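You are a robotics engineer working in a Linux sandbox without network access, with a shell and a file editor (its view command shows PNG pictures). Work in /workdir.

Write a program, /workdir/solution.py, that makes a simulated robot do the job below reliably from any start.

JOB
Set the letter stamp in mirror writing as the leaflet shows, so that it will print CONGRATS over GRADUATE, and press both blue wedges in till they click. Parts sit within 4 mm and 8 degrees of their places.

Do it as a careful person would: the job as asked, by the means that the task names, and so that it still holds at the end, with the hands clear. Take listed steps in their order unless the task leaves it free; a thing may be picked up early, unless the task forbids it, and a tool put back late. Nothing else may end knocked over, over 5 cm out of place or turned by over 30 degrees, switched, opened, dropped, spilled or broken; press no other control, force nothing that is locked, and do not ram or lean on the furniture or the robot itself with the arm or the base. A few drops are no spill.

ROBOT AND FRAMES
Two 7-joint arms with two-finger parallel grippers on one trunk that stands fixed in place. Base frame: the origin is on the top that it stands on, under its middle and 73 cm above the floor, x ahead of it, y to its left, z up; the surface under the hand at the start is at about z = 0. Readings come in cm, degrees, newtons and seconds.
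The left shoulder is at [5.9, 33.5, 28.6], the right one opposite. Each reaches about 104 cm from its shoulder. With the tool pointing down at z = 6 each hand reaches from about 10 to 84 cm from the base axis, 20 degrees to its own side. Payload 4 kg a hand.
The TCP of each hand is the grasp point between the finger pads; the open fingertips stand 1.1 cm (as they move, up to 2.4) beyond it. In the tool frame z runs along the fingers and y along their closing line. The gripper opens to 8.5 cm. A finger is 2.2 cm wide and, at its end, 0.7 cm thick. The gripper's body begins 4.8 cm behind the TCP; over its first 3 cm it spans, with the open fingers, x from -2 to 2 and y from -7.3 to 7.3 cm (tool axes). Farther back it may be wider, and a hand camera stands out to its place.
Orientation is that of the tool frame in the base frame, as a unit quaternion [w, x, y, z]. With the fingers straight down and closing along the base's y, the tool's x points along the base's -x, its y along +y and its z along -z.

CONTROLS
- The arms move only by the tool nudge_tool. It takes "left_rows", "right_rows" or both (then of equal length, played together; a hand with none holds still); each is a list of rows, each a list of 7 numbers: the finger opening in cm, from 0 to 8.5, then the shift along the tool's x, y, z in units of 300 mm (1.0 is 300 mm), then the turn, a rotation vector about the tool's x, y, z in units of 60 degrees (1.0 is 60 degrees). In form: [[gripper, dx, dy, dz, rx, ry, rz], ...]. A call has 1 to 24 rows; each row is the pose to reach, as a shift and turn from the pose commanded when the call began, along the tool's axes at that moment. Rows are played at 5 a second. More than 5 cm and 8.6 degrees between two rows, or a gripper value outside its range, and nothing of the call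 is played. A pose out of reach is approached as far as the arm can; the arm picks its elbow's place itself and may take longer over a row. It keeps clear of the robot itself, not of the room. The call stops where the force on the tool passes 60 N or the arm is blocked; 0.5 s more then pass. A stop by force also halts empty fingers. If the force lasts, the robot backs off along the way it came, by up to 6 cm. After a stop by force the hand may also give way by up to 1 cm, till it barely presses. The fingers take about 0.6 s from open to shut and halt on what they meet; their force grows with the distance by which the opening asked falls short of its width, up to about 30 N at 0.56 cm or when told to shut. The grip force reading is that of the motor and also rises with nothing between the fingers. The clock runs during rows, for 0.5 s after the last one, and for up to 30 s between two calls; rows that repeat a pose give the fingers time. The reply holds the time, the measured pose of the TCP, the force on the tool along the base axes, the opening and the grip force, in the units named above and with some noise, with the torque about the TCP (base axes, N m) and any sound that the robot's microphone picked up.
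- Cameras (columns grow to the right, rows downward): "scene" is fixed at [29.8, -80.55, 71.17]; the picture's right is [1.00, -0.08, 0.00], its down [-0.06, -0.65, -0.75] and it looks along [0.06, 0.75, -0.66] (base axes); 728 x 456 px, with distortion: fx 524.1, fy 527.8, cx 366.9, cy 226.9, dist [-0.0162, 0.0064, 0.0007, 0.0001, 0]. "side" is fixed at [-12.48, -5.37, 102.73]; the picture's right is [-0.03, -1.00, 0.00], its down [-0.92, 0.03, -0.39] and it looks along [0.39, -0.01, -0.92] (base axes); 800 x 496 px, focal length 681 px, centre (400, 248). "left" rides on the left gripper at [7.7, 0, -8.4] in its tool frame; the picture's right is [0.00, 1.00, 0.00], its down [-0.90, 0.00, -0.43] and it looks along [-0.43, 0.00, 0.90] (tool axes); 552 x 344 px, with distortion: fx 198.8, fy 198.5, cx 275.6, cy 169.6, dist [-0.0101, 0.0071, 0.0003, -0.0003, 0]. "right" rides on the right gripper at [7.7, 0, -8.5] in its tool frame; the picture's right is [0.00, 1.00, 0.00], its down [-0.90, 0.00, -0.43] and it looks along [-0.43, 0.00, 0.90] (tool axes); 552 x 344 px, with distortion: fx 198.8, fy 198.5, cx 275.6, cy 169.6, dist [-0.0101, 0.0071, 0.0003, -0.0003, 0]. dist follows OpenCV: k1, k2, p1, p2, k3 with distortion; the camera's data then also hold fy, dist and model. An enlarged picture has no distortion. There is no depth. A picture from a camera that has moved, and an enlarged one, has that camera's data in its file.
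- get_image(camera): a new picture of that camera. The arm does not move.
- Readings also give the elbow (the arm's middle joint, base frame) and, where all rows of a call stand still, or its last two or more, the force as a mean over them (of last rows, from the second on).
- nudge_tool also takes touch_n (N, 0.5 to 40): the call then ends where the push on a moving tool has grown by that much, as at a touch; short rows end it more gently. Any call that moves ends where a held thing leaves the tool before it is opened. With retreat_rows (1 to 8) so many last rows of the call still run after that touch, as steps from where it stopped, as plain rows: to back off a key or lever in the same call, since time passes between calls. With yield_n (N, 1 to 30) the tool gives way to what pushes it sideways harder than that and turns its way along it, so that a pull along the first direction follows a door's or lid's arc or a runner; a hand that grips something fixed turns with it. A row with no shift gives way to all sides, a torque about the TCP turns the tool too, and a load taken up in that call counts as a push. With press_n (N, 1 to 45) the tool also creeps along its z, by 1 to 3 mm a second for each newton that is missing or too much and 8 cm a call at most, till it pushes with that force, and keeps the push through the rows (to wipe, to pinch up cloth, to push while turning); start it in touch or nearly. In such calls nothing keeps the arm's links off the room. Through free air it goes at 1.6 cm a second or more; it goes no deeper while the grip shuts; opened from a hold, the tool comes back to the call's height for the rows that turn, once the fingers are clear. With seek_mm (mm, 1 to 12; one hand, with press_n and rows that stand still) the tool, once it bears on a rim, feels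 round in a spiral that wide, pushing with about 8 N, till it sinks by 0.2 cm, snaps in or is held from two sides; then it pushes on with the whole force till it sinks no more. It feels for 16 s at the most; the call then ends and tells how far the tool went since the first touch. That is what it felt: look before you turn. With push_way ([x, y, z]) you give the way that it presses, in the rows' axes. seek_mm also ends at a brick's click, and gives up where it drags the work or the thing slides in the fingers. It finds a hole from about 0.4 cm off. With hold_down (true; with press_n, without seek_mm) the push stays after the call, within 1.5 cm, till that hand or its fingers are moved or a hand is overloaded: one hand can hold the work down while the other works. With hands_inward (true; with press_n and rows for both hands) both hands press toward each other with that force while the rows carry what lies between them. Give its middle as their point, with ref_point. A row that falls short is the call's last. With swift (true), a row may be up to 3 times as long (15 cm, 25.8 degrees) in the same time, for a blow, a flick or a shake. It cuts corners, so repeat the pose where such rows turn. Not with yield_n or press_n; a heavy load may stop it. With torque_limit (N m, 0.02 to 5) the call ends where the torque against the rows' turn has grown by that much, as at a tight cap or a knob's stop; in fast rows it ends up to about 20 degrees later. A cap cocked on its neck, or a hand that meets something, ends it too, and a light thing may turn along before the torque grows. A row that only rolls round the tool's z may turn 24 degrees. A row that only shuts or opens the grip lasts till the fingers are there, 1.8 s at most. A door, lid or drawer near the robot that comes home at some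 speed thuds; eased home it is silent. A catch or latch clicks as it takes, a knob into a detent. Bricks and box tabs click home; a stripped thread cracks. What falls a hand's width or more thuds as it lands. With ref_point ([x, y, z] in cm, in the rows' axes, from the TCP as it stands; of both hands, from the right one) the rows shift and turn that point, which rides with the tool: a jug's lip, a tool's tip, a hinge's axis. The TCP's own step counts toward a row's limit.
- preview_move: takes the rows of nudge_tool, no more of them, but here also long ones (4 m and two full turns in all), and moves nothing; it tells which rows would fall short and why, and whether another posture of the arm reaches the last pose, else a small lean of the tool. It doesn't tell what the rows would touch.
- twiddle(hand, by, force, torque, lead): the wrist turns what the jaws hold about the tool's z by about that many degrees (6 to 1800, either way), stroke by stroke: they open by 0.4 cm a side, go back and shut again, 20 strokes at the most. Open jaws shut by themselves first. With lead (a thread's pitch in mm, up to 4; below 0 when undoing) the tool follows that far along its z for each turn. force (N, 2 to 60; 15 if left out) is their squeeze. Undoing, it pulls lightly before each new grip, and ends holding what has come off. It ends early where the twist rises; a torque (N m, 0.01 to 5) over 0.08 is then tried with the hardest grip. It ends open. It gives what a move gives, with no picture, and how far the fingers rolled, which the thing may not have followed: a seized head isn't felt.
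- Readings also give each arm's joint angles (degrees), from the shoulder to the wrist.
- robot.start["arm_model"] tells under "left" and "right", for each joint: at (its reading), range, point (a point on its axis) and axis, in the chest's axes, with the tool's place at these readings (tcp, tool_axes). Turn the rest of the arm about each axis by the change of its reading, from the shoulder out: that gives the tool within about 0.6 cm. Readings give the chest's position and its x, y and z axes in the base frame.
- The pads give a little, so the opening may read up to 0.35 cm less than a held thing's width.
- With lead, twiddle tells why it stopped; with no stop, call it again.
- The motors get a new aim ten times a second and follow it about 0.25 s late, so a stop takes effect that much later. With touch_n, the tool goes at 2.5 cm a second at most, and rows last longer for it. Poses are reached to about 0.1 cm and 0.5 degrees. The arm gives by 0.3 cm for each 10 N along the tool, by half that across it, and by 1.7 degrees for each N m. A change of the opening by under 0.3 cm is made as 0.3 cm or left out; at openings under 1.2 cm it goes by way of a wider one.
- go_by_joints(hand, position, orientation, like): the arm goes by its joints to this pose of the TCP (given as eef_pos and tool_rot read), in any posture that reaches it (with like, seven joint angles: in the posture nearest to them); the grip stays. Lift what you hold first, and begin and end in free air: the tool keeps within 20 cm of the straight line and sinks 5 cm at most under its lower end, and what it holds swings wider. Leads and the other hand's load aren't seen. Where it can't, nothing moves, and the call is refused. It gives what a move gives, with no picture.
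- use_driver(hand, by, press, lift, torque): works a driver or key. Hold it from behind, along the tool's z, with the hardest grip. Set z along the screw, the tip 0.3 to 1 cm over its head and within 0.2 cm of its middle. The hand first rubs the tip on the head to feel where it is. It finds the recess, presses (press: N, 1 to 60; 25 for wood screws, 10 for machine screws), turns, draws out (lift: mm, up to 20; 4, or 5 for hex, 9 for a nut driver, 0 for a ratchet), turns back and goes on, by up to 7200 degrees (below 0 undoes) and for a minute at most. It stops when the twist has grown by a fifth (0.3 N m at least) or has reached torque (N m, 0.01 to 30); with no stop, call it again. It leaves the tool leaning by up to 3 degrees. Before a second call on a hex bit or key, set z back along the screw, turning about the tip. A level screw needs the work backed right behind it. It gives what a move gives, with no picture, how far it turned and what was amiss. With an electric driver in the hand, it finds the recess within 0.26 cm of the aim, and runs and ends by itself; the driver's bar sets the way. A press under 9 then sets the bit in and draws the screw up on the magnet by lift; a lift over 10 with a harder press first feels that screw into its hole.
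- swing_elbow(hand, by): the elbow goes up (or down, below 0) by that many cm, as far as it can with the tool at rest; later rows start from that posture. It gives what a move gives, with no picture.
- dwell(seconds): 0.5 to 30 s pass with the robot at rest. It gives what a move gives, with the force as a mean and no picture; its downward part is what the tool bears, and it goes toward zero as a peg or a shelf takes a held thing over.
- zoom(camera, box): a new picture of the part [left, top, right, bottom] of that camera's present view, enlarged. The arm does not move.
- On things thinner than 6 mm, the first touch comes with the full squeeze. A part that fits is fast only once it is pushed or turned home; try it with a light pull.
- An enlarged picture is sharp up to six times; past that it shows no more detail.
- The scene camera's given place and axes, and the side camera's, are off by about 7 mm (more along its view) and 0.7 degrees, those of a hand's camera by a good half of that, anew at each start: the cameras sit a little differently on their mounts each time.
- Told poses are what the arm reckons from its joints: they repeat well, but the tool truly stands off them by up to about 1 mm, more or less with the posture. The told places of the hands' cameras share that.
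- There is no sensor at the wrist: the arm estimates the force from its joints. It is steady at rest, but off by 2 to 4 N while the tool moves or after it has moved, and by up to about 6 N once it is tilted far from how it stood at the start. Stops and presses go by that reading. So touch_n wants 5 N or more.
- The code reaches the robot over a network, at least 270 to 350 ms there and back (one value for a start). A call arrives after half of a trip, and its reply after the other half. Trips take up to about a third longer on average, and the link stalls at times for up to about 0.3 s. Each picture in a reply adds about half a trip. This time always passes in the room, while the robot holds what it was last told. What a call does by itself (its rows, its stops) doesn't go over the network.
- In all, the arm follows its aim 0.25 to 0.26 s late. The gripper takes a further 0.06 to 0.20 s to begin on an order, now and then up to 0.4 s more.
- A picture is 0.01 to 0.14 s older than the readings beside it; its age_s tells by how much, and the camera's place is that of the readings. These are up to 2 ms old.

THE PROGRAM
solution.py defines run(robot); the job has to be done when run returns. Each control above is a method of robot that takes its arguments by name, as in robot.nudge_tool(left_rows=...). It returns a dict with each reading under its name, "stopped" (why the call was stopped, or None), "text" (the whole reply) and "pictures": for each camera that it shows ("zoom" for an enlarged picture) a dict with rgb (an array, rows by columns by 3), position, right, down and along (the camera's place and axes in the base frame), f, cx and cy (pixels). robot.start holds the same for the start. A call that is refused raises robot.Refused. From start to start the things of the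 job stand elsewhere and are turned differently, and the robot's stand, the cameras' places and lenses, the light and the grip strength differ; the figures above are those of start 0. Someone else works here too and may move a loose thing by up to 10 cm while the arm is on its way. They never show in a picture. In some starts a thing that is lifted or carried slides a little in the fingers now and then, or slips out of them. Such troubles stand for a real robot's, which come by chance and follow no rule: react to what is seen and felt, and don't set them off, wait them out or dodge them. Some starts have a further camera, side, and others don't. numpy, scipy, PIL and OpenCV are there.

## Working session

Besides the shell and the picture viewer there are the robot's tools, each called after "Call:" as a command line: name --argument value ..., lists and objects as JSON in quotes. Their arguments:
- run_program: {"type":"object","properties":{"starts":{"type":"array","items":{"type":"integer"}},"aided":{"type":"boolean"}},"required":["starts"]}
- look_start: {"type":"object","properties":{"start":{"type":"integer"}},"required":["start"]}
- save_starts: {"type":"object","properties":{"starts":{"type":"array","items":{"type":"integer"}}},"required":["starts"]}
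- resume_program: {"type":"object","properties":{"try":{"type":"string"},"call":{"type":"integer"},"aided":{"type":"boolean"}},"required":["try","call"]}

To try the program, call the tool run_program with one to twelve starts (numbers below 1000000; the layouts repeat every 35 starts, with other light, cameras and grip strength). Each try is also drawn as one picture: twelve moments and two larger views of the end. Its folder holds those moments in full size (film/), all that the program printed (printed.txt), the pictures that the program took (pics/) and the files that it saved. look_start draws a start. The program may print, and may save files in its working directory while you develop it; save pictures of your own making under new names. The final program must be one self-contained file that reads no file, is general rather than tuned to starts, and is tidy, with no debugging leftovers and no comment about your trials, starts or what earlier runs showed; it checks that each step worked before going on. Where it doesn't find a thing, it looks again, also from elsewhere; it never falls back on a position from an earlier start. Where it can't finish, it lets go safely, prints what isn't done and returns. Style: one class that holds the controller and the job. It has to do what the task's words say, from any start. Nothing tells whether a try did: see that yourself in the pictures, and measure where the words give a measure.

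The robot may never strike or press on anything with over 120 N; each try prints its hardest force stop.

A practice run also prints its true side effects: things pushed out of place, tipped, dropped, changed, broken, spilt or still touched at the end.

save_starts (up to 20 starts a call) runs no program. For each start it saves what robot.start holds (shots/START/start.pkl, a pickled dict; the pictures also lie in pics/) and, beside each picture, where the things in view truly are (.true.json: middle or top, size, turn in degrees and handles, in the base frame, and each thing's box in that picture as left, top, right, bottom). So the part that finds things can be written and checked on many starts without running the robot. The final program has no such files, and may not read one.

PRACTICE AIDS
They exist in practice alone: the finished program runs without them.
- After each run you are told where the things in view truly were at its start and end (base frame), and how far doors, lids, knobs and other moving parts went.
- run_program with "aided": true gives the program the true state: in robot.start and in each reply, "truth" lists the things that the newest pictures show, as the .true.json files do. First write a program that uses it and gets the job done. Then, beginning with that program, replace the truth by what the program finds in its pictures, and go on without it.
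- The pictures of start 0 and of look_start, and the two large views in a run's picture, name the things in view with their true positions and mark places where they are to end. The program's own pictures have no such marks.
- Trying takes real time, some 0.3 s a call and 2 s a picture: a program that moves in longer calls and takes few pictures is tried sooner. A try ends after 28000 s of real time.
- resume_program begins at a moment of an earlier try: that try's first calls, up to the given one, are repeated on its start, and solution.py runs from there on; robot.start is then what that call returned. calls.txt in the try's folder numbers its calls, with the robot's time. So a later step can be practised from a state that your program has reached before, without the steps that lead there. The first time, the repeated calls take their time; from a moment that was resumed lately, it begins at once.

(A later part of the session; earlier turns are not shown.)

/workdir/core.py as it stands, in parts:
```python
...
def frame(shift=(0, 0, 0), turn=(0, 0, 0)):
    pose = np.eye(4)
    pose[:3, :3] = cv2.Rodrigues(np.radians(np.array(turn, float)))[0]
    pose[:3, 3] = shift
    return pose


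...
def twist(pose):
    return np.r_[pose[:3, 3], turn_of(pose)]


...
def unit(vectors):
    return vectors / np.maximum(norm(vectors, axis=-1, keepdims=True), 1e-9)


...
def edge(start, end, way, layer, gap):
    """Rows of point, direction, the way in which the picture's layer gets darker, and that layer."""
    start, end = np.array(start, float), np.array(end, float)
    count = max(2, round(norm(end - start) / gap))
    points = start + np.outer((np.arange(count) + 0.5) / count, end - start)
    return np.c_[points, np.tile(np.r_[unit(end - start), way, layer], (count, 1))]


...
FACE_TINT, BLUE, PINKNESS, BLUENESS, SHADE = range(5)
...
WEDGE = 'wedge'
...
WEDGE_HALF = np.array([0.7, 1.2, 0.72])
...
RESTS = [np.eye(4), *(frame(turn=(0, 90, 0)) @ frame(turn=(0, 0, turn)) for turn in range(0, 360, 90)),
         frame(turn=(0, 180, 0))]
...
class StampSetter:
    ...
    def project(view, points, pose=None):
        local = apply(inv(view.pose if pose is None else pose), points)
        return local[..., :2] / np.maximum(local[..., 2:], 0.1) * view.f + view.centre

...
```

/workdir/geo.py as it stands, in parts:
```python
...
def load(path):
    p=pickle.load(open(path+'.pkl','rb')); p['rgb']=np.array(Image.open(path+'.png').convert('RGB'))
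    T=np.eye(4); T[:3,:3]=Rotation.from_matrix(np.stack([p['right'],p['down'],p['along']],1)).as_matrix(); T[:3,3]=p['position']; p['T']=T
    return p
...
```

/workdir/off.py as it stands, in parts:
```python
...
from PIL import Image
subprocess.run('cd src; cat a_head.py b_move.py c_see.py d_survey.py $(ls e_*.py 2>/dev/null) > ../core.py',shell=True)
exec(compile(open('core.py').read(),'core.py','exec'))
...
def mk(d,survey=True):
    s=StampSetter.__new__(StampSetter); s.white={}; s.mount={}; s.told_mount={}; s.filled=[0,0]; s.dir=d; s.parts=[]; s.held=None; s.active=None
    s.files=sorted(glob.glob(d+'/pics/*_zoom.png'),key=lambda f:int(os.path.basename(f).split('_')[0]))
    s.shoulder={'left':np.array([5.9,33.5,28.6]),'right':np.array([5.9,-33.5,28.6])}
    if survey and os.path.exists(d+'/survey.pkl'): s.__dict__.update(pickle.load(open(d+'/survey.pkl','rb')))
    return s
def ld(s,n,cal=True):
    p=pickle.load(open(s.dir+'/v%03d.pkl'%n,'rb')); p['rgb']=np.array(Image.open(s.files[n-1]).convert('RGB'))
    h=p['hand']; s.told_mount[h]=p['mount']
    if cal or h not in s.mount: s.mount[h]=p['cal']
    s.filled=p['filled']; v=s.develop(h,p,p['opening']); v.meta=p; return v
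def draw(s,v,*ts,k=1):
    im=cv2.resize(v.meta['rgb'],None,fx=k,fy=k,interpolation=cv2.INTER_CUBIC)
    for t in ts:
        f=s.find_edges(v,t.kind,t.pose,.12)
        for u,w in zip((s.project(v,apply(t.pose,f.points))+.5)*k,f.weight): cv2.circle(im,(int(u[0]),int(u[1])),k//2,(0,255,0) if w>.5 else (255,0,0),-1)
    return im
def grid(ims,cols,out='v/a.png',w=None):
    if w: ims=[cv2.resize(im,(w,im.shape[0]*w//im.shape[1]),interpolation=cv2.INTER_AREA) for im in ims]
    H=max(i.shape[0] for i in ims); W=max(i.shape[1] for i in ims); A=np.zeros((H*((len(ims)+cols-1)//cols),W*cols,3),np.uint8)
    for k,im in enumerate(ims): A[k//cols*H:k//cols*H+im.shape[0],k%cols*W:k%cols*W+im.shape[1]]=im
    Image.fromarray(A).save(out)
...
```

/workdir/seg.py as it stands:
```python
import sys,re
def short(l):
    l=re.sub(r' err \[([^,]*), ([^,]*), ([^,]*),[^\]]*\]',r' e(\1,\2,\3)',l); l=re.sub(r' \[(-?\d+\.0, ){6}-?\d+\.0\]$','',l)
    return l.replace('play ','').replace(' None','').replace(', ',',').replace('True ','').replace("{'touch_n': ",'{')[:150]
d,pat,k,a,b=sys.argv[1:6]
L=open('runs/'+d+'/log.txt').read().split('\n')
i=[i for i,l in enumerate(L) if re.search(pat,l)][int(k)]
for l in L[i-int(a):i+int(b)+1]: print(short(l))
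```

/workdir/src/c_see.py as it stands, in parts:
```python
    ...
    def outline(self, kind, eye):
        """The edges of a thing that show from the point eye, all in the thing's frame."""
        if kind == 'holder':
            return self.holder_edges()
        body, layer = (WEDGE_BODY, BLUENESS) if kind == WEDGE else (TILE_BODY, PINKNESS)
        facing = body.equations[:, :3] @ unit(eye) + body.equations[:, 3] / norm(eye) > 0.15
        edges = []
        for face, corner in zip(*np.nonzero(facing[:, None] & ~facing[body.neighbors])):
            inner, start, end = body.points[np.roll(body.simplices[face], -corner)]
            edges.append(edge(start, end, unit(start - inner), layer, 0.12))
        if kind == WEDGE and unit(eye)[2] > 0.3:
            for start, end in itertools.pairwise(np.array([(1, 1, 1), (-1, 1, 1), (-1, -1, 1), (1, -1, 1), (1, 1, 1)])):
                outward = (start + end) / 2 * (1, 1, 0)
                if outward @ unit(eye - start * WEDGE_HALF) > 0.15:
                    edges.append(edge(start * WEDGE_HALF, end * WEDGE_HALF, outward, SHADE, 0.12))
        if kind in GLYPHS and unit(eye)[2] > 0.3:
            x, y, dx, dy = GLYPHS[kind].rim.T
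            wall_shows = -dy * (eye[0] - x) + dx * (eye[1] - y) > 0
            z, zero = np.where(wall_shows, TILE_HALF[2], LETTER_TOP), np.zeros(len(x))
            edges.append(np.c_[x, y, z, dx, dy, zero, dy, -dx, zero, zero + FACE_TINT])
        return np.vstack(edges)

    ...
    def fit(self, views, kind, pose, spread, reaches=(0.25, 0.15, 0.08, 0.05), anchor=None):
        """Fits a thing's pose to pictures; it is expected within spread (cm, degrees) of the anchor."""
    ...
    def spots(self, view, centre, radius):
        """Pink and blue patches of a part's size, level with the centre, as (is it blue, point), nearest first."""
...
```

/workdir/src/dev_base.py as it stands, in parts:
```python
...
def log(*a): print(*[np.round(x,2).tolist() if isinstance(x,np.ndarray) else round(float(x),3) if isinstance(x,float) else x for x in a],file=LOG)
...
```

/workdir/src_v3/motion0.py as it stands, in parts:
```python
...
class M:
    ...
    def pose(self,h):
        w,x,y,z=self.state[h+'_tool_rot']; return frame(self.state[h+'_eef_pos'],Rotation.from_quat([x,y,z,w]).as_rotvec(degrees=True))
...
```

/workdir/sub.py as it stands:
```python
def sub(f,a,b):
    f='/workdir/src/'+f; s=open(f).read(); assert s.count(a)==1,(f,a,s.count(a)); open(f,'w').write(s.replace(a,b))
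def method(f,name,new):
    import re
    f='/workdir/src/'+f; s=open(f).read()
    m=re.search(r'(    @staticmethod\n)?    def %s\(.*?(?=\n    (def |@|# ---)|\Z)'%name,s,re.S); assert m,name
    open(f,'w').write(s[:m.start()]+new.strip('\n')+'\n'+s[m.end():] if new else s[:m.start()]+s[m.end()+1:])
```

```bash
cd /workdir && python3 seg.py 024_start59 'TROUBLE a wedge was not caught' 0 16 3; grep -n "identify wedge" runs/024_start59/log.txt; echo; python3 seg.py 024_start71 'TROUBLE a wedge was not caught' 0 48 3;  grep -n "identify wedge" runs/024_start71/log.txt
```

```text
seat A [0.04,-0.05,-0.03] 0.819
seat D [0.03,-0.06,-0.46] 0.863
seat U [0.02,-0.04,-0.07] 0.878
seat A [0.02,-0.0,0.14] 0.847
seat T [0.04,-0.03,0.14] 0.838
seat E [0.01,-0.05,0.32] 0.829
INSPECTED 17 [9,8] []
right 11 t 825.8 at [21.87,-57.96,25.07] e(-0.13,-0.05,-0.07) F [-0.7,1.1,2.4] w 8.53 
PARKED  right 825.8 [23.0,4.0,87.0,117.0,-4.0,62.0,69.0] [21.87,-57.96,25.07]
PLAN direct left wedge [19.57,-32.47,0.97,7.28,-1.27,176.19] s0.84 v1.00 cost 0.62 grip [-0.5,0.0,2.53,0.0,-0.0,0.0] open 3.3 slack 0 rest [0.0,0.0,0.
left 46 t 838.7 at [20.52,-32.61,7.77] e(-0.11,0.0,0.19) F [0.4,1.8,0.4] w 3.28 
view 139 left f 979.2
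identify wedge [19.7,-33.01,1.03,-11.55,4.51,4.44] s0.78 v1.00
left 2 t 841.4 at [20.53,-32.04,5.43] e(0.02,-0.01,-0.03) F [0.2,2.2,1.6] w 3.28 {10}
left 4 t 843.0 at [20.41,-32.43,3.41] e(0.04,-0.04,0.04) F [-1.2,2.0,1.8] w 3.28 {10}
left 2 t 844.7 at [20.36,-32.49,3.4] e(-0.01,0.01,0.06) F [-1.6,1.6,1.1] w 0.0 
TROUBLE a wedge was not caught between the fingers t 844.7
view 140 left f 199.3
troubleview 140
left 2 t 846.8 at [20.36,-32.48,3.38] e(-0.01,-0.0,0.08) F [-1.4,1.8,1.0] w 3.28 
57:identify wedge [19.74, -0.74, 0.65, -6.65, -9.49, 63.9] s0.98 v1.00
67:identify wedge [19.57, -32.47, 0.97, 7.28, -1.27, 176.19] s0.84 v1.00
342:identify wedge [19.83, -0.85, 0.81, -7.28, -9.02, 63.67] s1.00 v1.00
696:identify wedge [19.7, -33.01, 1.03, -11.55, 4.51, 4.44] s0.78 v1.00
737:identify wedge [19.73, -35.62, 1.11, -10.98, 0.71, 14.02] s0.82 v1.00
869:identify wedge [31.18, -2.99, 0.94, 1.0, -0.76, 179.08] s0.99 v1.00

seat E [-0.02,-0.04,0.18] 0.811
INSPECTED 17 [9,8] []
PLAN RELAY right wedge [39.27,30.18,0.78,-0.14,-3.23,-18.63] s0.90 v1.00 cost 2.414 grip [-0.0,-1.35,2.47,11.77,11.77,-89.44] open 2.3 slack 0 rest [0
right 11 t 831.2 at [38.01,27.88,7.66] e(0.01,-0.07,0.08) F [1.6,0.1,-0.1] w 2.37 
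view 131 right f 987.1
identify wedge [39.28,30.33,0.81,3.05,-0.41,-18.64] s0.91 v1.00
right 2 t 833.8 at [38.61,28.33,5.12] e(-0.0,-0.01,-0.01) F [0.2,0.9,-0.7] w 2.37 {10}
right 4 t 835.4 at [38.77,28.95,3.16] e(-0.0,-0.05,0.05) F [1.0,0.8,0.6] w 2.37 {10}
right 2 t 836.9 at [38.78,28.95,3.28] e(0.04,-0.04,-0.06) F [0.6,0.5,2.2] w 1.41 
right 4 t 838.5 at [38.3,27.48,7.7] e(-0.06,-0.03,-0.01) F [1.4,-0.5,-2.0] w 1.41 
right 5 t 840.5 at [30.02,20.03,7.05] e(-0.03,-0.01,-0.03) F [-0.1,1.2,-1.2] w 1.41 
right 2 t 842.2 at [30.02,20.07,4.72] e(-0.01,-0.04,0.02) F [-0.1,0.4,-0.8] w 1.41 {10}
right 7 False t 844.2 at [29.97,20.06,3.8] e(0.23,-0.06,-1.03) F [0.2,-0.4,-0.6] w 1.41 stopped in row 6 (right hand): the force on the tool changed b
right 2 t 845.6 at [29.98,20.06,3.79] e(0.0,0.01,0.01) F [0.7,0.0,-1.4] w 2.29 
right 3 t 847.0 at [29.17,19.21,8.29] e(0.03,0.06,0.02) F [-0.7,0.7,-0.4] w 2.29 
view 132 right f 987.1
identify wedge [30.96,20.92,1.04,-1.68,-0.97,-46.23] s0.91 v1.00
DONE wedge 81.279
FILL 1 wedge t 847.0
INSPECT [9,8]
right 8 t 850.1 at [23.86,3.37,13.86] e(0.2,0.1,0.02) F [0.5,0.7,-0.4] w 8.51 
view 133 right f 471.3
holder [0.02,0.01,-0.0,-0.14,0.03,-0.02] 1.0 1.0
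seat C [-0.01,-0.01,0.16] 0.799
seat O [0.01,0.02,0.8] 0.768
seat N [0.04,0.02,0.36] 0.728
seat G [0.03,-0.03,-0.09] 0.756
seat R [0.02,0.0,0.03] 0.703
seat A [-0.01,-0.04,0.17] 0.695
seat T [0.02,-0.05,-1.81] 0.701
seat S [0.04,-0.04,-0.41] 0.759
seat wedge [-0.07,-0.02,-0.46] 0.698
seat G [0.0,-0.01,1.0] 0.775
seat R [0.01,-0.03,1.09] 0.734
seat A [0.0,-0.02,0.32] 0.687
seat D [0.03,0.01,-0.01] 0.746
seat U [0.02,0.04,0.37] 0.754
seat A [0.0,0.01,-0.35] 0.73
seat T [0.06,0.03,-0.44] 0.703
seat E [-0.02,-0.04,-0.45] 0.807
INSPECTED 17 [9,8] []
PLAN direct right wedge [30.96,20.92,1.04,-1.68,-0.97,-46.23] s0.91 v1.00 cost 0.093 grip [-0.5,0.0,2.53,0.0,-0.0,0.0] open 3.3 slack 0 rest [0.0,0.0,
right 17 t 856.6 at [30.64,21.49,7.99] e(-0.06,0.03,0.06) F [0.6,-0.6,-1.2] w 3.29 
view 134 right f 996.6
identify wedge [30.76,20.93,1.2,1.33,15.11,128.0] s0.75 v1.00
right 2 t 859.1 at [30.84,22.14,5.59] e(0.06,-0.07,0.01) F [0.7,0.4,-1.6] w 3.29 {10}
right 4 t 860.7 at [30.67,21.76,3.62] e(0.02,-0.04,0.02) F [-0.7,1.7,-1.2] w 3.29 {10}
right 2 t 862.3 at [30.85,21.88,4.04] e(-0.04,0.09,-0.43) F [2.8,1.4,4.5] w 0.0 
TROUBLE a wedge was not caught between the fingers t 862.3
view 135 right f 199.3
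troubleview 135
right 2 t 864.8 at [30.84,21.88,4.06] e(-0.03,0.07,-0.45) F [1.4,1.2,-1.5] w 3.29 
71:identify wedge [16.93, -24.76, 0.95, -0.2, 0.51, 30.89] s0.97 v1.00
106:identify wedge [39.27, 30.18, 0.78, -0.14, -3.23, -18.63] s0.90 v1.00
338:identify wedge [16.94, -24.73, 0.97, -0.32, 0.11, 31.05] s0.99 v1.00
691:identify wedge [39.28, 30.33, 0.81, 3.05, -0.41, -18.64] s0.91 v1.00
702:identify wedge [30.96, 20.92, 1.04, -1.68, -0.97, -46.23] s0.91 v1.00
730:identify wedge [30.76, 20.93, 1.2, 1.33, 15.11, 128.0] s0.75 v1.00
766:identify wedge [29.92, 20.22, 1.08, -2.99, 3.13, 130.2] s0.94 v1.00
852:identify wedge [36.63, 20.6, 0.99, -0.6, 0.49, 44.91] s0.94 v1.00
```

```bash
cd /workdir && cat > t1.py <<'E'
exec(open('off.py').read())
ims=[]
for d,ns in (('runs/024_start59',(139,140)),('runs/024_start71',(132,134,135))):
    s=mk(d)
    for n in ns:
        v=ld(s,n); ims.append(v.meta['rgb'])
grid(ims,3,w=600)
E
python3 t1.py
```

```text
(no output)
```

View /workdir/v/a.png

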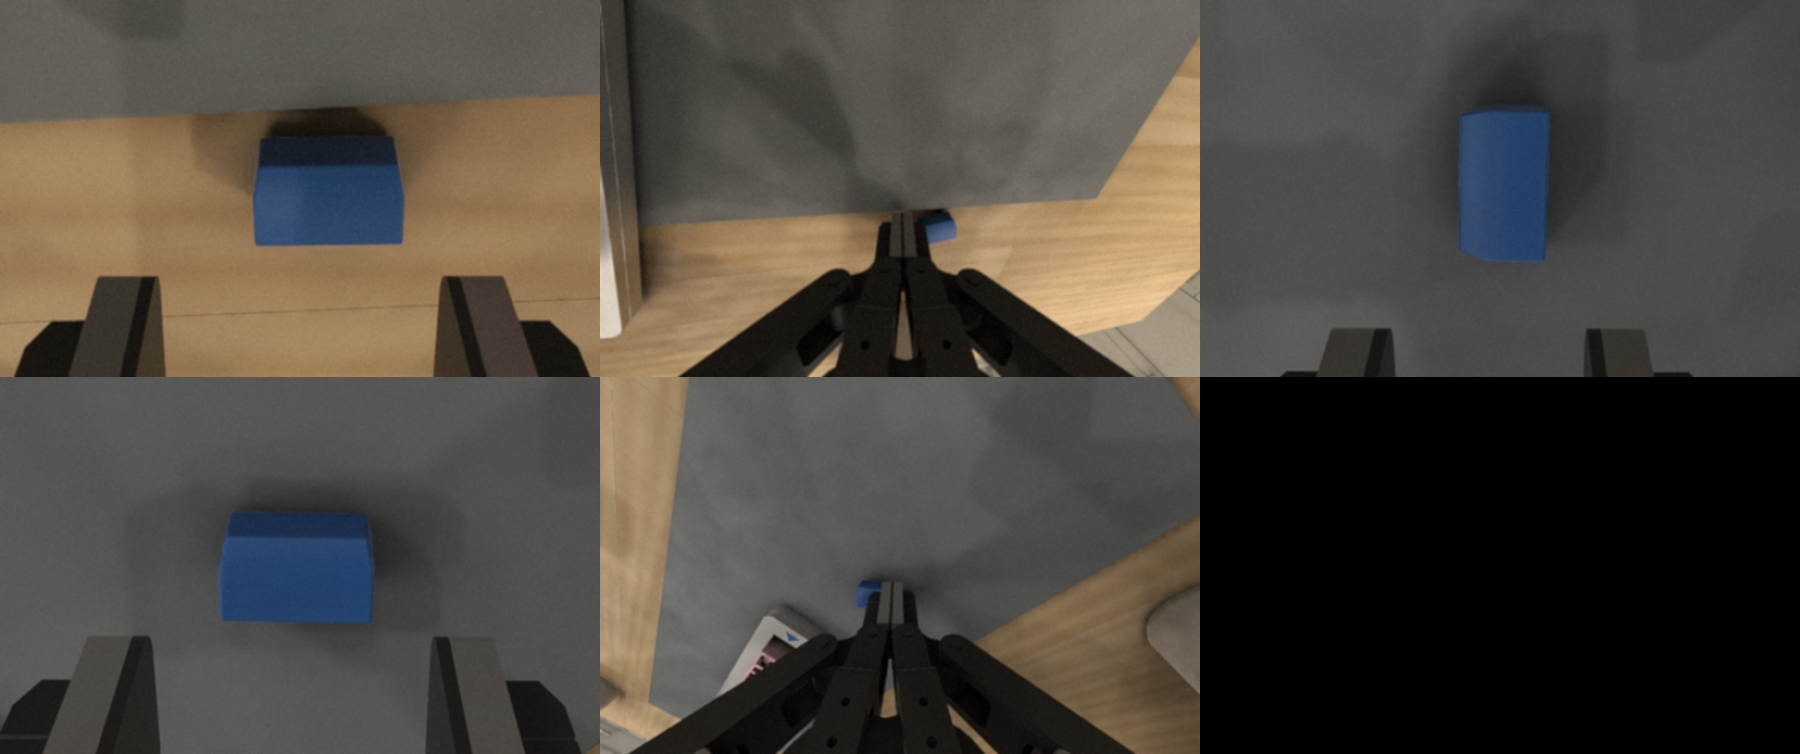

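```bash
cd /workdir && cat > t2.py <<'E'
exec(open('off.py').read())
import re
items=[]
for d in sorted(glob.glob('runs/02[0-4]_*')+glob.glob('runs/01[5-9]_*')):
    if not os.path.exists(d+'/log.txt'): continue
    n=None
    for l in open(d+'/log.txt'):
        if l.startswith('view'): n=int(l.split()[1]); f=float(l.split()[-1])
        if l.startswith('identify wedge'):
            m=re.match(r'identify wedge (\[.*\]) s(\S+)',l); items.append((d,n,f,eval(m[1]),float(m[2])))
pickle.dump(items,open('wedges.pkl','wb'))
print(len(items))
ims=[];S={}
for d,n,f,p,sc in items:
    if sc<0.935:
        s=S.setdefault(d,mk(d))
        try: v=ld(s,n)
        except Exception as e: print(d,n,e); continue
        c=s.project(v,np.array(p[:3])); r=int(2*v.f/norm(v.pose[:3,3]-p[:3]))
        im=cv2.getRectSubPix(v.meta['rgb'],(2*r,2*r),tuple(map(float,c))); im=cv2.resize(im,(150,150),interpolation=cv2.INTER_AREA)
        im=np.clip(im*1.4,0,255).astype(np.uint8)
        cv2.putText(im,'%s %d %.2f'%(d[6:].replace('_start',':'),n,sc),(2,12),0,0.42,(255,255,0),1); ims.append(im)
print(len(ims)); grid(ims,12)
E
python3 t2.py
```

```text
192
61
```

View /workdir/v/a.png

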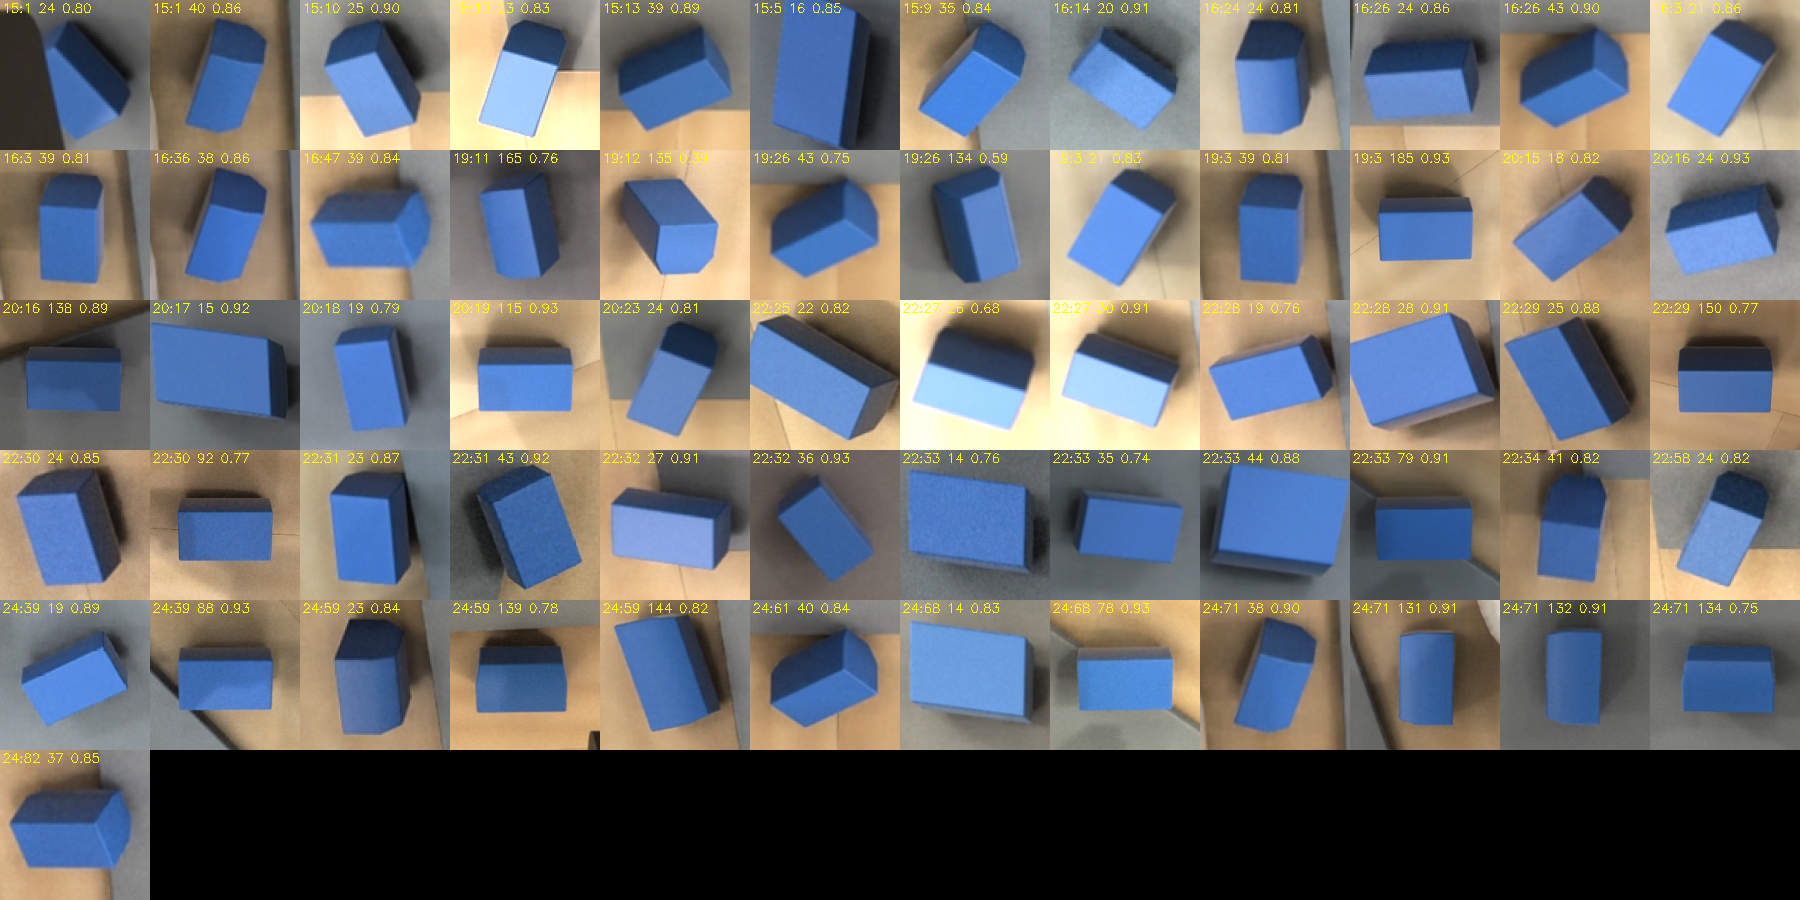

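```bash
cd /workdir && cp -r src src_v4 && cat > p.py <<'E'
from sub import *
sub('c_see.py','''        edges = []
        for face, corner in zip(*np.nonzero(facing[:, None] & ~facing[body.neighbors])):
            inner, start, end = body.points[np.roll(body.simplices[face], -corner)]
            edges.append(edge(start, end, unit(start - inner), layer, 0.12))
        if kind == WEDGE and unit(eye)[2] > 0.3:
            for start, end in itertools.pairwise(np.array([(1, 1, 1), (-1, 1, 1), (-1, -1, 1), (1, -1, 1), (1, 1, 1)])):
                outward = (start + end) / 2 * (1, 1, 0)
                if outward @ unit(eye - start * WEDGE_HALF) > 0.15:
                    edges.append(edge(start * WEDGE_HALF, end * WEDGE_HALF, outward, SHADE, 0.12))
''','''        edges = []
        for face, corner in itertools.product(np.flatnonzero(facing), range(3)):
            other = body.neighbors[face, corner]
            inner, start, end = body.points[np.roll(body.simplices[face], -corner)]
            if not facing[other]:
                edges.append(edge(start, end, unit(start - inner), layer, 0.12))
            elif kind == WEDGE and face < other and body.equations[face, :3] @ body.equations[other, :3] < 0.6:
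                edges.append(edge(start, end, unit(start - inner), SHADE, 0.12))
''')
E
python3 p.py && cat > t3.py <<'E'
exec(open('off.py').read())
from multiprocessing import Pool
items=pickle.load(open('wedges.pkl','rb'))
def one(it):
    d,n,f,p,sc=it
    s=mk(d); v=ld(s,n)
    sp=[x for x in s.spots(v,np.r_[p[:2],1],6) if x[0]]
    if not sp: return None
    point=sp[0][1]; out=[]
    t=time.time()
    for k,rest in enumerate((RESTS[0],RESTS[1],RESTS[2],RESTS[5])):
        fits=[]
        for yaw in range(0,360 if k in(1,2) else 180,20):
            pose=frame(point+(0,0,0.5*(k==2)),(0,0,yaw))@rest
            spread=np.r_[abs(rest[:3,:3].T)@(1,1,0.15),abs(rest[:3,:3].T)@(6,6,30)]
            fits.append(s.fit([v],WEDGE,pose,spread,(0.5,0.35,0.25,0.15,0.08,0.05)))
        b=max(fits,key=lambda f:f.score); out.append((b.score,twist(b.pose@inv(rest)),b))
    c=s.project(v,np.array(p[:3])); r=int(2*v.f/norm(v.pose[:3,3]-p[:3]))
    b=max(out,key=lambda o:o[0])[2]
    im=cv2.getRectSubPix(draw(s,v,b),(2*r,2*r),tuple(map(float,c))); im=cv2.resize(im,(150,150),interpolation=cv2.INTER_AREA)
    return it,[(o[0],o[1]) for o in out],im,time.time()-t
cv2.setNumThreads(1)
with Pool(os.cpu_count()) as P: R=[r for r in P.map(one,items) if r]
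pickle.dump(R,open('wr.pkl','wb'))
for it,o,im,t in R:
    sc=[x[0] for x in o]
    if sc[0]-max(sc[1:])<0.05: print(it[0][5:],it[1],int(it[2]),it[4],np.array(sc),o[int(np.argmax(sc))][1][2:5],'%.1f'%t)
print(np.percentile([o[0][0] for _,o,_,_ in R],[5,10,25,50]),np.percentile([it[4] for it,o,_,_ in R],[5,10,25,50]))
E
nproc; time OMP_NUM_THREADS=1 OPENBLAS_NUM_THREADS=1 python3 t3.py
```

```text
2
015_start1 24 1189 0.8 [0.82 0.86 0.5  0.69] [ 0.74 -4.2   8.23] 1.4
015_start1 40 1183 0.86 [0.86 0.85 0.68 0.58] [ 0.8  -0.38 -4.48] 1.4
015_start10 81 995 1.0 [1.   0.96 0.64 0.6 ] [ 0.99  0.13 -1.93] 1.8
015_start13 23 1189 0.83 [0.85 0.84 0.74 0.57] [ 0.88 -0.04  0.58] 1.2
015_start13 39 1189 0.89 [0.88 0.85 0.41 0.63] [ 0.81  2.87 -1.64] 1.5
015_start13 84 969 1.0 [1.   0.97 0.59 0.6 ] [ 0.96 -0.2   0.74] 1.7
015_start13 121 987 1.0 [1.   0.96 0.43 0.6 ] [ 0.96 -1.65  1.1 ] 1.9
015_start20 20 1183 0.98 [0.98 0.94 0.39 0.63] [ 1.   -0.85  1.39] 1.3
015_start5 16 1188 0.85 [0.85 0.82 0.47 0.56] [1.   1.05 0.04] 1.4
015_start5 20 1189 0.95 [0.93 0.89 0.55 0.62] [ 0.89 -2.55  1.4 ] 1.4
015_start5 85 1015 1.0 [1.   0.97 0.45 0.61] [ 0.99 -0.26 -2.58] 1.6
015_start5 136 952 1.0 [1.   0.96 0.42 0.6 ] [ 1.01  0.73 -0.4 ] 1.6
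015_start9 121 960 0.98 [0.98 0.95 0.46 0.59] [0.91 0.03 0.99] 1.8
016_start11 77 928 0.99 [0.99 0.95 0.4  0.61] [0.95 0.11 0.34] 1.8
016_start14 20 1185 0.91 [0.89 0.89 0.55 0.68] [ 1.02 -7.01 -0.97] 1.3
016_start14 35 1190 1.0 [1.   0.96 0.52 0.62] [ 1.03  1.66 -3.64] 1.4
016_start26 24 1182 0.86 [0.88 0.92 0.35 0.66] [0.75 4.94 9.99] 1.4
016_start26 85 936 1.0 [1.   0.96 0.55 0.74] [ 1.11  1.22 -1.24] 1.7
016_start3 21 1188 0.86 [0.86 0.84 0.8  0.58] [0.81 2.84 1.88] 1.3
016_start3 39 1189 0.81 [0.81 0.8  0.68 0.49] [ 0.89 -0.55 -0.13] 1.3
016_start36 38 1182 0.86 [0.86 0.84 0.7  0.44] [ 0.78 -0.97 -4.47] 1.3
016_start55 20 1190 0.99 [0.99 0.94 0.39 0.62] [ 1.05 -0.83  1.25] 1.3
019_start11 162 1005 0.98 [0.98 0.94 0.37 0.59] [ 1.03 -0.17  0.45] 1.8
019_start11 174 936 1.0 [1.   0.95 0.53 0.74] [ 0.99  0.34 -1.65] 1.8
019_start12 135 1182 0.39 [0.43 0.46 0.86 0.37] [1.15 0.48 1.21] 1.4
019_start12 144 996 1.0 [1.   0.95 0.82 0.38] [0.95 6.69 8.2 ] 1.5
019_start26 24 1189 0.94 [0.89 0.89 0.36 0.63] [ 0.79 -2.65  2.34] 1.3
019_start26 43 1183 0.75 [0.79 0.76 0.46 0.62] [  0.65 -10.93  -3.55] 1.4
019_start26 134 1186 0.59 [0.6  0.59 0.69 0.82] [ 0.73  1.35 -0.39] 1.4
019_start26 139 941 0.99 [0.99 0.96 0.66 0.7 ] [ 0.77 -5.85 13.76] 1.8
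019_start3 21 1188 0.83 [0.84 0.84 0.79 0.58] [ 0.8  -1.47  2.22] 1.3
019_start3 39 1189 0.81 [0.81 0.8  0.65 0.49] [ 0.94 -0.4  -0.59] 1.4
019_start3 185 944 0.93 [0.93 0.96 0.46 0.72] [0.64 2.41 7.49] 1.7
019_start3 194 952 1.0 [1.   0.96 0.45 0.66] [ 0.88  1.04 -2.14] 1.7
020_start15 18 1188 0.82 [0.82 0.81 0.78 0.51] [0.86 1.31 2.15] 1.3
020_start15 81 960 0.99 [0.99 0.96 0.43 0.74] [ 0.64  1.11 -0.72] 1.7
020_start15 118 961 0.98 [0.98 0.94 0.46 0.72] [1.01 0.17 0.28] 1.8
020_start16 87 1005 0.99 [0.99 0.96 0.43 0.74] [ 0.94  1.61 -1.09] 1.7
020_start16 138 996 0.89 [0.89 0.85 0.46 0.65] [0.97 0.81 0.48] 1.9
020_start17 15 1178 0.92 [0.92 0.9  0.75 0.4 ] [ 1.23 -1.48 -0.69] 1.4
020_start17 82 961 1.0 [1.   0.96 0.38 0.74] [ 0.98  0.87 -1.09] 1.7
020_start17 98 979 1.0 [1.   0.96 0.66 0.62] [  0.8   -6.76 -12.43] 1.7
020_start17 143 961 1.0 [1.   0.96 0.41 0.61] [ 0.95  0.79 -1.83] 1.7
020_start18 19 1190 0.79 [0.75 0.96 0.74 0.45] [ 0.99 -4.51  4.7 ] 1.3
020_start18 124 978 1.0 [1.   0.96 0.67 0.68] [0.88 6.92 8.67] 1.7
020_start21 20 1187 0.97 [0.93 0.89 0.76 0.64] [ 0.92 -0.69 -0.03] 1.5
020_start22 79 978 1.0 [1.   0.96 0.66 0.71] [  0.8   -7.04 -10.41] 1.7
020_start23 24 1189 0.81 [0.81 0.82 0.79 0.49] [ 0.88 -4.06  2.14] 1.3
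020_start23 160 1034 0.99 [0.99 0.96 0.46 0.59] [1.02 0.   0.64] 1.9
022_start25 22 1187 0.82 [0.81 0.78 0.3  0.57] [ 0.7  -0.84  0.19] 1.4
022_start25 82 987 0.97 [0.97 0.94 0.41 0.72] [0.98 0.14 0.43] 1.8
022_start25 137 1014 0.94 [0.94 0.9  0.53 0.53] [0.57 0.4  0.56] 1.9
022_start27 26 1189 0.68 [0.68 0.82 0.45 0.73] [ 0.99 10.65  7.51] 1.4
022_start27 80 995 0.97 [0.97 0.94 0.68 0.6 ] [ 0.9  -0.33 -0.22] 1.9
022_start27 117 1024 1.0 [1.   0.95 0.5  0.71] [ 0.74 -2.29 -3.15] 1.5
022_start28 19 1188 0.76 [0.77 0.85 0.76 0.48] [ 0.7  -0.69  4.94] 1.5
022_start28 28 1187 0.91 [0.92 0.89 0.66 0.57] [ 0.72 -0.78 -2.11] 1.6
022_start29 150 1057 0.77 [0.76 0.77 0.46 0.62] [ 0.69 -1.95 10.4 ] 1.7
022_start30 39 1189 0.98 [0.98 0.94 0.57 0.62] [ 0.79  1.98 -1.37] 1.3
022_start30 132 1044 0.99 [0.99 0.96 0.46 0.6 ] [ 1.   -0.07  0.75] 1.7
022_start31 23 1187 0.87 [0.82 0.78 0.57 0.58] [0.6  0.13 0.63] 1.6
022_start32 36 1183 0.93 [0.95 0.98 0.82 0.59] [0.71 4.88 0.09] 1.5
022_start32 78 1024 1.0 [1.   0.97 0.55 0.61] [ 0.99  0.72 -2.55] 1.7
022_start32 117 1024 0.99 [0.99 0.95 0.55 0.61] [ 0.97  1.15 -0.98] 1.7
022_start33 35 1188 0.74 [0.74 0.94 0.81 0.61] [ 0.89 11.49 -6.96] 1.4
022_start33 44 1187 0.88 [0.88 0.94 0.69 0.65] [  0.96 -21.82 -14.13] 1.5
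022_start33 79 987 0.91 [0.91 0.86 0.46 0.63] [  0.8   -4.71 -16.99] 2.0
022_start34 41 1189 0.82 [0.82 0.78 0.54 0.42] [  0.9  -11.63   1.03] 1.3
022_start34 80 961 0.99 [0.99 0.96 0.46 0.65] [ 0.61  1.04 -0.91] 1.7
022_start34 96 960 1.0 [1.   0.96 0.66 0.74] [ 0.97  0.87 -1.72] 1.6
022_start58 24 1189 0.82 [0.82 0.8  0.76 0.49] [ 0.97 -0.18 -1.32] 1.4
022_start58 79 1034 0.99 [0.99 0.94 0.52 0.63] [ 0.93  1.57 -0.38] 1.7
022_start58 145 1034 0.99 [0.99 0.95 0.46 0.59] [ 0.96 -0.27  0.83] 1.7
024_start39 19 1185 0.89 [0.85 0.94 0.57 0.61] [ 0.86 -6.93 10.32] 1.6
024_start39 88 1005 0.93 [0.93 0.93 0.46 0.69] [ 0.65 -0.74  1.25] 1.9
024_start39 125 1005 1.0 [1.   0.96 0.66 0.61] [ 0.98  0.28 -0.93] 1.8
024_start59 139 979 0.78 [0.78 0.97 0.44 0.53] [0.54 1.03 0.23] 1.8
024_start59 144 1178 0.82 [0.82 0.86 0.57 0.54] [ 0.77 -0.97 -1.  ] 1.5
024_start59 158 995 0.99 [0.99 0.94 0.46 0.66] [ 0.95  1.2  -0.53] 1.8
024_start61 24 1189 0.94 [0.9  0.89 0.35 0.65] [ 0.81 -2.85  2.28] 1.3
024_start61 81 969 1.0 [1.   0.96 0.66 0.6 ] [ 1.04  1.03 -1.16] 1.8
024_start61 122 980 0.99 [0.99 0.96 0.66 0.61] [ 0.81 -6.28 14.22] 1.8
024_start68 14 1188 0.83 [0.8  0.94 0.82 0.59] [ 0.96 10.69 -7.06] 1.3
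024_start68 78 1024 0.93 [0.93 0.88 0.46 0.55] [  0.78  -4.28 -16.77] 1.7
024_start68 117 1014 1.0 [1.   0.96 0.56 0.61] [ 0.93 -1.3   0.94] 1.7
024_start71 38 1182 0.9 [0.9  0.87 0.69 0.46] [ 0.78 -5.    0.23] 1.3
024_start71 78 936 0.99 [0.99 0.95 0.56 0.61] [ 0.97 -0.38  0.29] 1.5
024_start71 131 987 0.91 [0.91 1.   0.52 0.38] [ 0.72 -0.71 -7.21] 1.2
024_start71 132 987 0.91 [0.91 1.   0.57 0.59] [ 1.04 -3.3  -3.79] 1.4
024_start71 134 996 0.75 [0.75 1.   0.5  0.59] [ 0.94 -0.8  -1.3 ] 1.9
024_start71 138 1188 0.94 [0.94 1.   0.45 0.41] [ 1.11 -2.54 -1.67] 1.2
024_start71 148 1005 0.94 [0.94 0.91 0.46 0.55] [ 0.98 -0.65  0.71] 1.8
024_start90 20 1183 0.98 [0.99 0.94 0.39 0.68] [ 0.99 -0.61  1.34] 1.5
024_start90 111 1034 1.0 [1.   0.97 0.65 0.61] [ 0.97  0.89 -1.67] 1.8
024_start90 231 1179 1.0 [1.   0.96 0.59 0.6 ] [ 0.97  1.16 -1.08] 1.9
[0.78 0.82 0.9  0.98] [0.77 0.82 0.91 0.98]
real	2m29.756s
user	4m52.800s
sys	0m0.602s
```

```bash
cd /workdir && python3 seg.py 024_start90 'TROUBLE a wedge is not in its place' 0 26 3; python3 seg.py 024_start90 'TROUBLE a wedge can not be set' 0 20 1;  grep -n "STUDIED" runs/024_start90/log.txt | tail -12 | sed 's/.*)\] //'
```

```text
seat U [0.01,0.03,0.23] 0.848
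seat A [-0.02,0.0,0.14] 0.864
seat T [-0.07,-0.04,-0.34] 0.835
seat E [-0.06,-0.02,-0.19] 0.796
INSPECTED 17 [9,8] []
PLAN direct right wedge [35.95,1.91,1.2,-0.94,-0.44,66.75] s1.00 v1.00 cost 1.056 grip [0.24,0.0,2.65,0.0,24.0,0.0] open 3.3 slack 0 rest [0.0,0.0,0.0
right 8 t 1082.8 at [34.91,-0.15,8.31] e(-0.09,-0.02,0.0) F [-0.4,-0.2,-0.1] w 3.23 
view 162 right f 1058.5
identify wedge [35.96,1.95,1.06,-1.64,1.58,66.66] s1.00 v1.00
right 2 t 1085.9 at [35.52,1.14,5.53] e(-0.05,-0.05,0.02) F [-1.8,-0.3,-0.4] w 3.23 {10}
right 5 t 1087.8 at [35.88,1.89,3.7] e(0.04,-0.03,0.03) F [-0.7,-0.1,-1.3] w 3.23 {10}
right 2 t 1089.3 at [35.85,1.85,3.69] e(-0.01,-0.04,0.02) F [-0.8,-0.1,-1.1] w 2.39 
right 4 t 1091.4 at [35.08,0.23,8.2] e(0.01,-0.07,0.02) F [-1.0,0.3,-2.2] w 2.39 
right 10 t 1095.0 at [48.35,23.67,7.25] e(0.03,0.0,-0.0) F [-0.4,0.6,-1.8] w 2.39 
view 163 right f 1190.8
grip wedge [0.32,0.06,-0.57,-0.17,-4.62,-0.03] tight 0.696 loose 1.0 [0.24,-0.12,-0.56,-0.11,-4.52,0.01]
view 164 right f 199.3
holder [-0.04,-0.05,0.05,-0.02,0.05,0.03] 1.0 0.301
right 1 t 1098.5 at [48.31,23.89,6.91] e(-0.1,-0.1,0.08) F [0.0,-0.5,-1.4] w 2.39 
right 1 t 1099.6 at [48.36,23.9,6.1] e(-0.01,-0.1,0.03) F [0.5,-0.6,-1.6] w 2.39 
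right 1 t 1100.7 at [48.38,23.8,6.14] e(0.0,-0.05,0.0) F [0.5,-0.2,-1.5] w 2.39 
right 8 False t 1103.2 at [48.39,23.78,5.04] e(0.18,-0.03,-0.33) F [-0.2,-0.3,0.7] w 2.39 stopped in row 8 (right hand): the force on the tool changed
right 2 t 1104.8 at [48.35,23.76,4.99] e(-0.06,0.01,0.02) F [0.1,0.7,-1.1] w 3.0 
right 3 t 1106.2 at [45.96,23.13,9.49] e(-0.09,0.0,0.01) F [0.1,0.6,-2.0] w 3.0 
view 165 right f 1190.8
is_set False wedge [-0.22,-0.0,-8.0] 0.812
TROUBLE a wedge is not in its place t 1106.2
view 166 right f 199.3
troubleview 166
INSPECT [9,8]
seat A [-0.0,0.05,0.05] 0.787
seat D [0.0,0.04,-0.6] 0.82
seat U [-0.0,0.05,0.37] 0.867
seat A [-0.01,0.03,0.53] 0.856
seat T [-0.02,-0.02,-0.86] 0.849
seat E [-0.02,0.02,-0.81] 0.825
INSPECTED 17 [9,8] []
PLAN direct left wedge [28.04,9.04,1.09,-0.81,0.05,-0.03] s1.00 v1.00 cost 1.161 grip [0.24,0.0,2.65,0.0,24.0,0.0] open 3.3 slack 0 rest [0.0,0.0,0.0]
left 17 t 1793.4 at [30.26,9.08,8.26] e(0.03,-0.07,-0.01) F [0.8,1.5,0.4] w 3.28 
view 227 left f 1064.8
identify wedge [28.1,9.1,1.16,2.81,-2.8,0.29] s1.00 v1.00
left 2 t 1796.5 at [28.95,8.84,5.67] e(-0.02,-0.05,-0.01) F [0.8,0.5,1.8] w 3.28 {10}
left 4 t 1798.2 at [28.18,8.99,3.79] e(0.01,0.02,0.03) F [1.1,0.4,2.5] w 3.28 {10}
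left 2 t 1799.7 at [28.2,8.98,3.8] e(-0.0,0.01,0.01) F [1.4,0.5,2.8] w 2.39 
left 4 t 1801.5 at [29.96,8.72,8.35] e(0.01,-0.04,-0.04) F [-0.5,0.9,-0.3] w 2.39 
left 30 t 1809.7 at [48.31,23.69,7.22] e(-0.02,-0.05,0.0) F [0.2,2.2,-4.1] w 2.39 
view 228 left f 1190.8
grip wedge [0.36,-0.0,-0.48,-0.32,-25.03,0.19] tight 0.748 loose 1.0 [0.33,-0.04,-0.51,-0.32,-25.02,0.22]
view 229 left f 199.3
holder [0.03,-0.0,0.03,-0.01,0.04,0.1] 1.0 0.263
TROUBLE a wedge can not be set as it is held t 1809.7
view 230 left f 199.3
wedge [48.71, 23.98, 2.21, 17.62, 0.83, 6.42] s0.84 v1.00 30s
wedge [48.72, 23.96, 2.21, -0.98, 26.47, -171.8] s0.85 v1.00 30s
wedge [48.74, 23.97, 2.24, 17.87, -0.74, 5.98] s0.74 v1.00 49s
wedge [48.76, 23.9, 2.25, -1.63, 26.39, -171.57] s0.77 v1.00 31s
wedge [48.77, 23.89, 2.27, 17.08, 0.92, 5.92] s0.73 v1.00 32s
wedge [48.78, 23.9, 2.28, 17.44, 0.66, 6.32] s0.74 v1.00 32s
wedge [48.76, 23.88, 2.27, 17.3, 0.94, 6.18] s0.75 v1.00 32s
wedge [48.76, 23.89, 2.26, 17.4, 1.08, 6.36] s0.74 v1.00 29s
wedge [48.8, 23.93, 2.22, 17.93, 0.72, 6.53] s0.63 v1.00 30s
wedge [48.78, 23.89, 2.27, 17.09, -0.43, 6.21] s0.74 v1.00 30s
wedge [48.76, 23.89, 2.26, 17.09, 1.04, 5.89] s0.73 v1.00 33s
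wedge [48.75, 23.9, 2.26, -1.94, 26.48, -171.43] s0.76 v1.00 31s
```

```bash
cd /workdir && cat > t4.py <<'E'
import glob,re
for d in sorted(glob.glob('runs/01[789]_*')+glob.glob('runs/02*_*')):
    try: L=open(d+'/log.txt').read().split('\n')
    except: continue
    for i,l in enumerate(L):
        m=re.match(r'grip (\w+) (\[.*?\]) tight',l)
        if m:
            g=eval(m[2])
            if abs(g[2])>0.15 or abs(g[4])>6 or abs(g[0])>0.3:
                nx=[x for x in L[i+1:] if x.startswith(('grip','is_set','TROUBLE'))][0]
                lean=re.search(r'grip (\[.*?\])',[x for x in L[:i] if x.startswith('PLAN')][-1])[1]
                print(d[5:],m[1],g[0],g[2],g[4],'lean',eval(lean)[3:5],'->',nx[:60])
E
python3 t4.py
```

```text
019_start12 wedge 0.38 -0.66 -25.95 lean [0.0, 24.0] -> is_set True wedge [-0.3, -0.01, 0.42] 0.486
020_start16 R -0.33 -0.39 -0.09 lean [37.42, -0.0] -> is_set True R [0.0, 0.03, -0.47] 0.715
020_start16 A 0.05 -0.09 -16.55 lean [37.42, -0.0] -> TROUBLE the holder is not where it was seen t 646.2
020_start16 T -0.12 -0.29 -1.29 lean [0.0, -0.0] -> is_set True T [0.02, -0.02, -0.24] 0.869
020_start19 wedge 0.23 -0.21 1.18 lean [0.0, -0.0] -> is_set True wedge [-0.15, 0.01, 0.36] 0.73
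020_start19 D 0.05 -0.26 -3.06 lean [-37.42, 0.0] -> is_set True D [0.01, 0.04, 0.21] 0.942
020_start19 wedge 0.38 -0.41 1.36 lean [0.0, -0.0] -> is_set True wedge [-0.2, -0.01, -0.01] 0.72
020_start21 G 0.18 -0.24 -0.69 lean [0.0, -24.0] -> is_set True G [-0.14, 0.0, -1.14] 0.798
022_start25 T -0.15 -0.25 -0.51 lean [0.0, -0.0] -> grip T [0.0, -0.0, 0.0, 0.02, -0.12, 0.04] tight 0.869 loose
022_start25 wedge 0.18 -0.2 2.7 lean [0.0, -0.0] -> is_set True wedge [-0.16, -0.08, -0.33] 0.742
022_start27 wedge -0.14 -0.44 -4.1 lean [-18.82, 0.0] -> is_set True wedge [-0.12, 0.04, -3.37] 0.744
022_start28 R -0.13 -0.2 -0.17 lean [0.0, -0.0] -> is_set True R [0.02, 0.01, -0.58] 0.863
022_start28 wedge -0.35 -0.52 -2.38 lean [0.0, -0.0] -> is_set True wedge [-0.04, 0.04, 3.33] 0.564
022_start28 wedge 0.01 -0.29 0.6 lean [-37.42, 0.0] -> is_set True wedge [-0.03, 0.02, -0.68] 1.0
022_start29 T 0.03 -0.37 0.94 lean [0.0, -0.0] -> is_set True T [-0.03, -0.01, 0.57] 0.833
022_start33 A -0.09 -0.26 0.49 lean [0.0, -0.0] -> is_set True A [-0.0, -0.02, -0.13] 0.821
022_start34 O -0.07 -0.27 -15.42 lean [37.42, -0.0] -> is_set False O [0.01, 0.01, 0.94] 0.594
022_start34 wedge 0.09 -0.32 -6.93 lean [0.0, 24.0] -> is_set True wedge [-0.14, -0.01, -0.88] 1.0
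022_start58 wedge 0.04 -0.17 1.56 lean [0.0, -0.0] -> is_set True wedge [-0.1, -0.02, 0.15] 0.733
022_start58 wedge 0.14 -0.26 1.4 lean [0.0, -0.0] -> is_set True wedge [-0.13, -0.0, -0.14] 0.697
024_start117 C -0.12 -0.16 -0.6 lean [0.0, -0.0] -> is_set True C [0.28, -0.0, 0.15] 0.831
024_start59 wedge 0.25 -0.21 1.15 lean [0.0, -0.0] -> is_set True wedge [-0.15, 0.01, 0.06] 0.718
024_start61 R -0.17 -0.29 0.07 lean [0.0, -0.0] -> is_set True R [-0.25, 0.02, 0.12] 0.843
024_start71 wedge 0.11 -0.24 -2.72 lean [0.0, -0.0] -> is_set True wedge [-0.13, -0.03, -0.12] 0.708
024_start90 wedge 0.32 -0.57 -4.62 lean [0.0, 24.0] -> is_set False wedge [-0.22, -0.0, -8.0] 0.812
024_start90 wedge 0.36 -0.48 -25.03 lean [0.0, 24.0] -> TROUBLE a wedge can not be set as it is held t 1809.7
024_start90 wedge 0.41 -0.61 -22.23 lean [0.0, 24.0] -> is_set True wedge [0.22, -0.02, -0.35] 0.66
```

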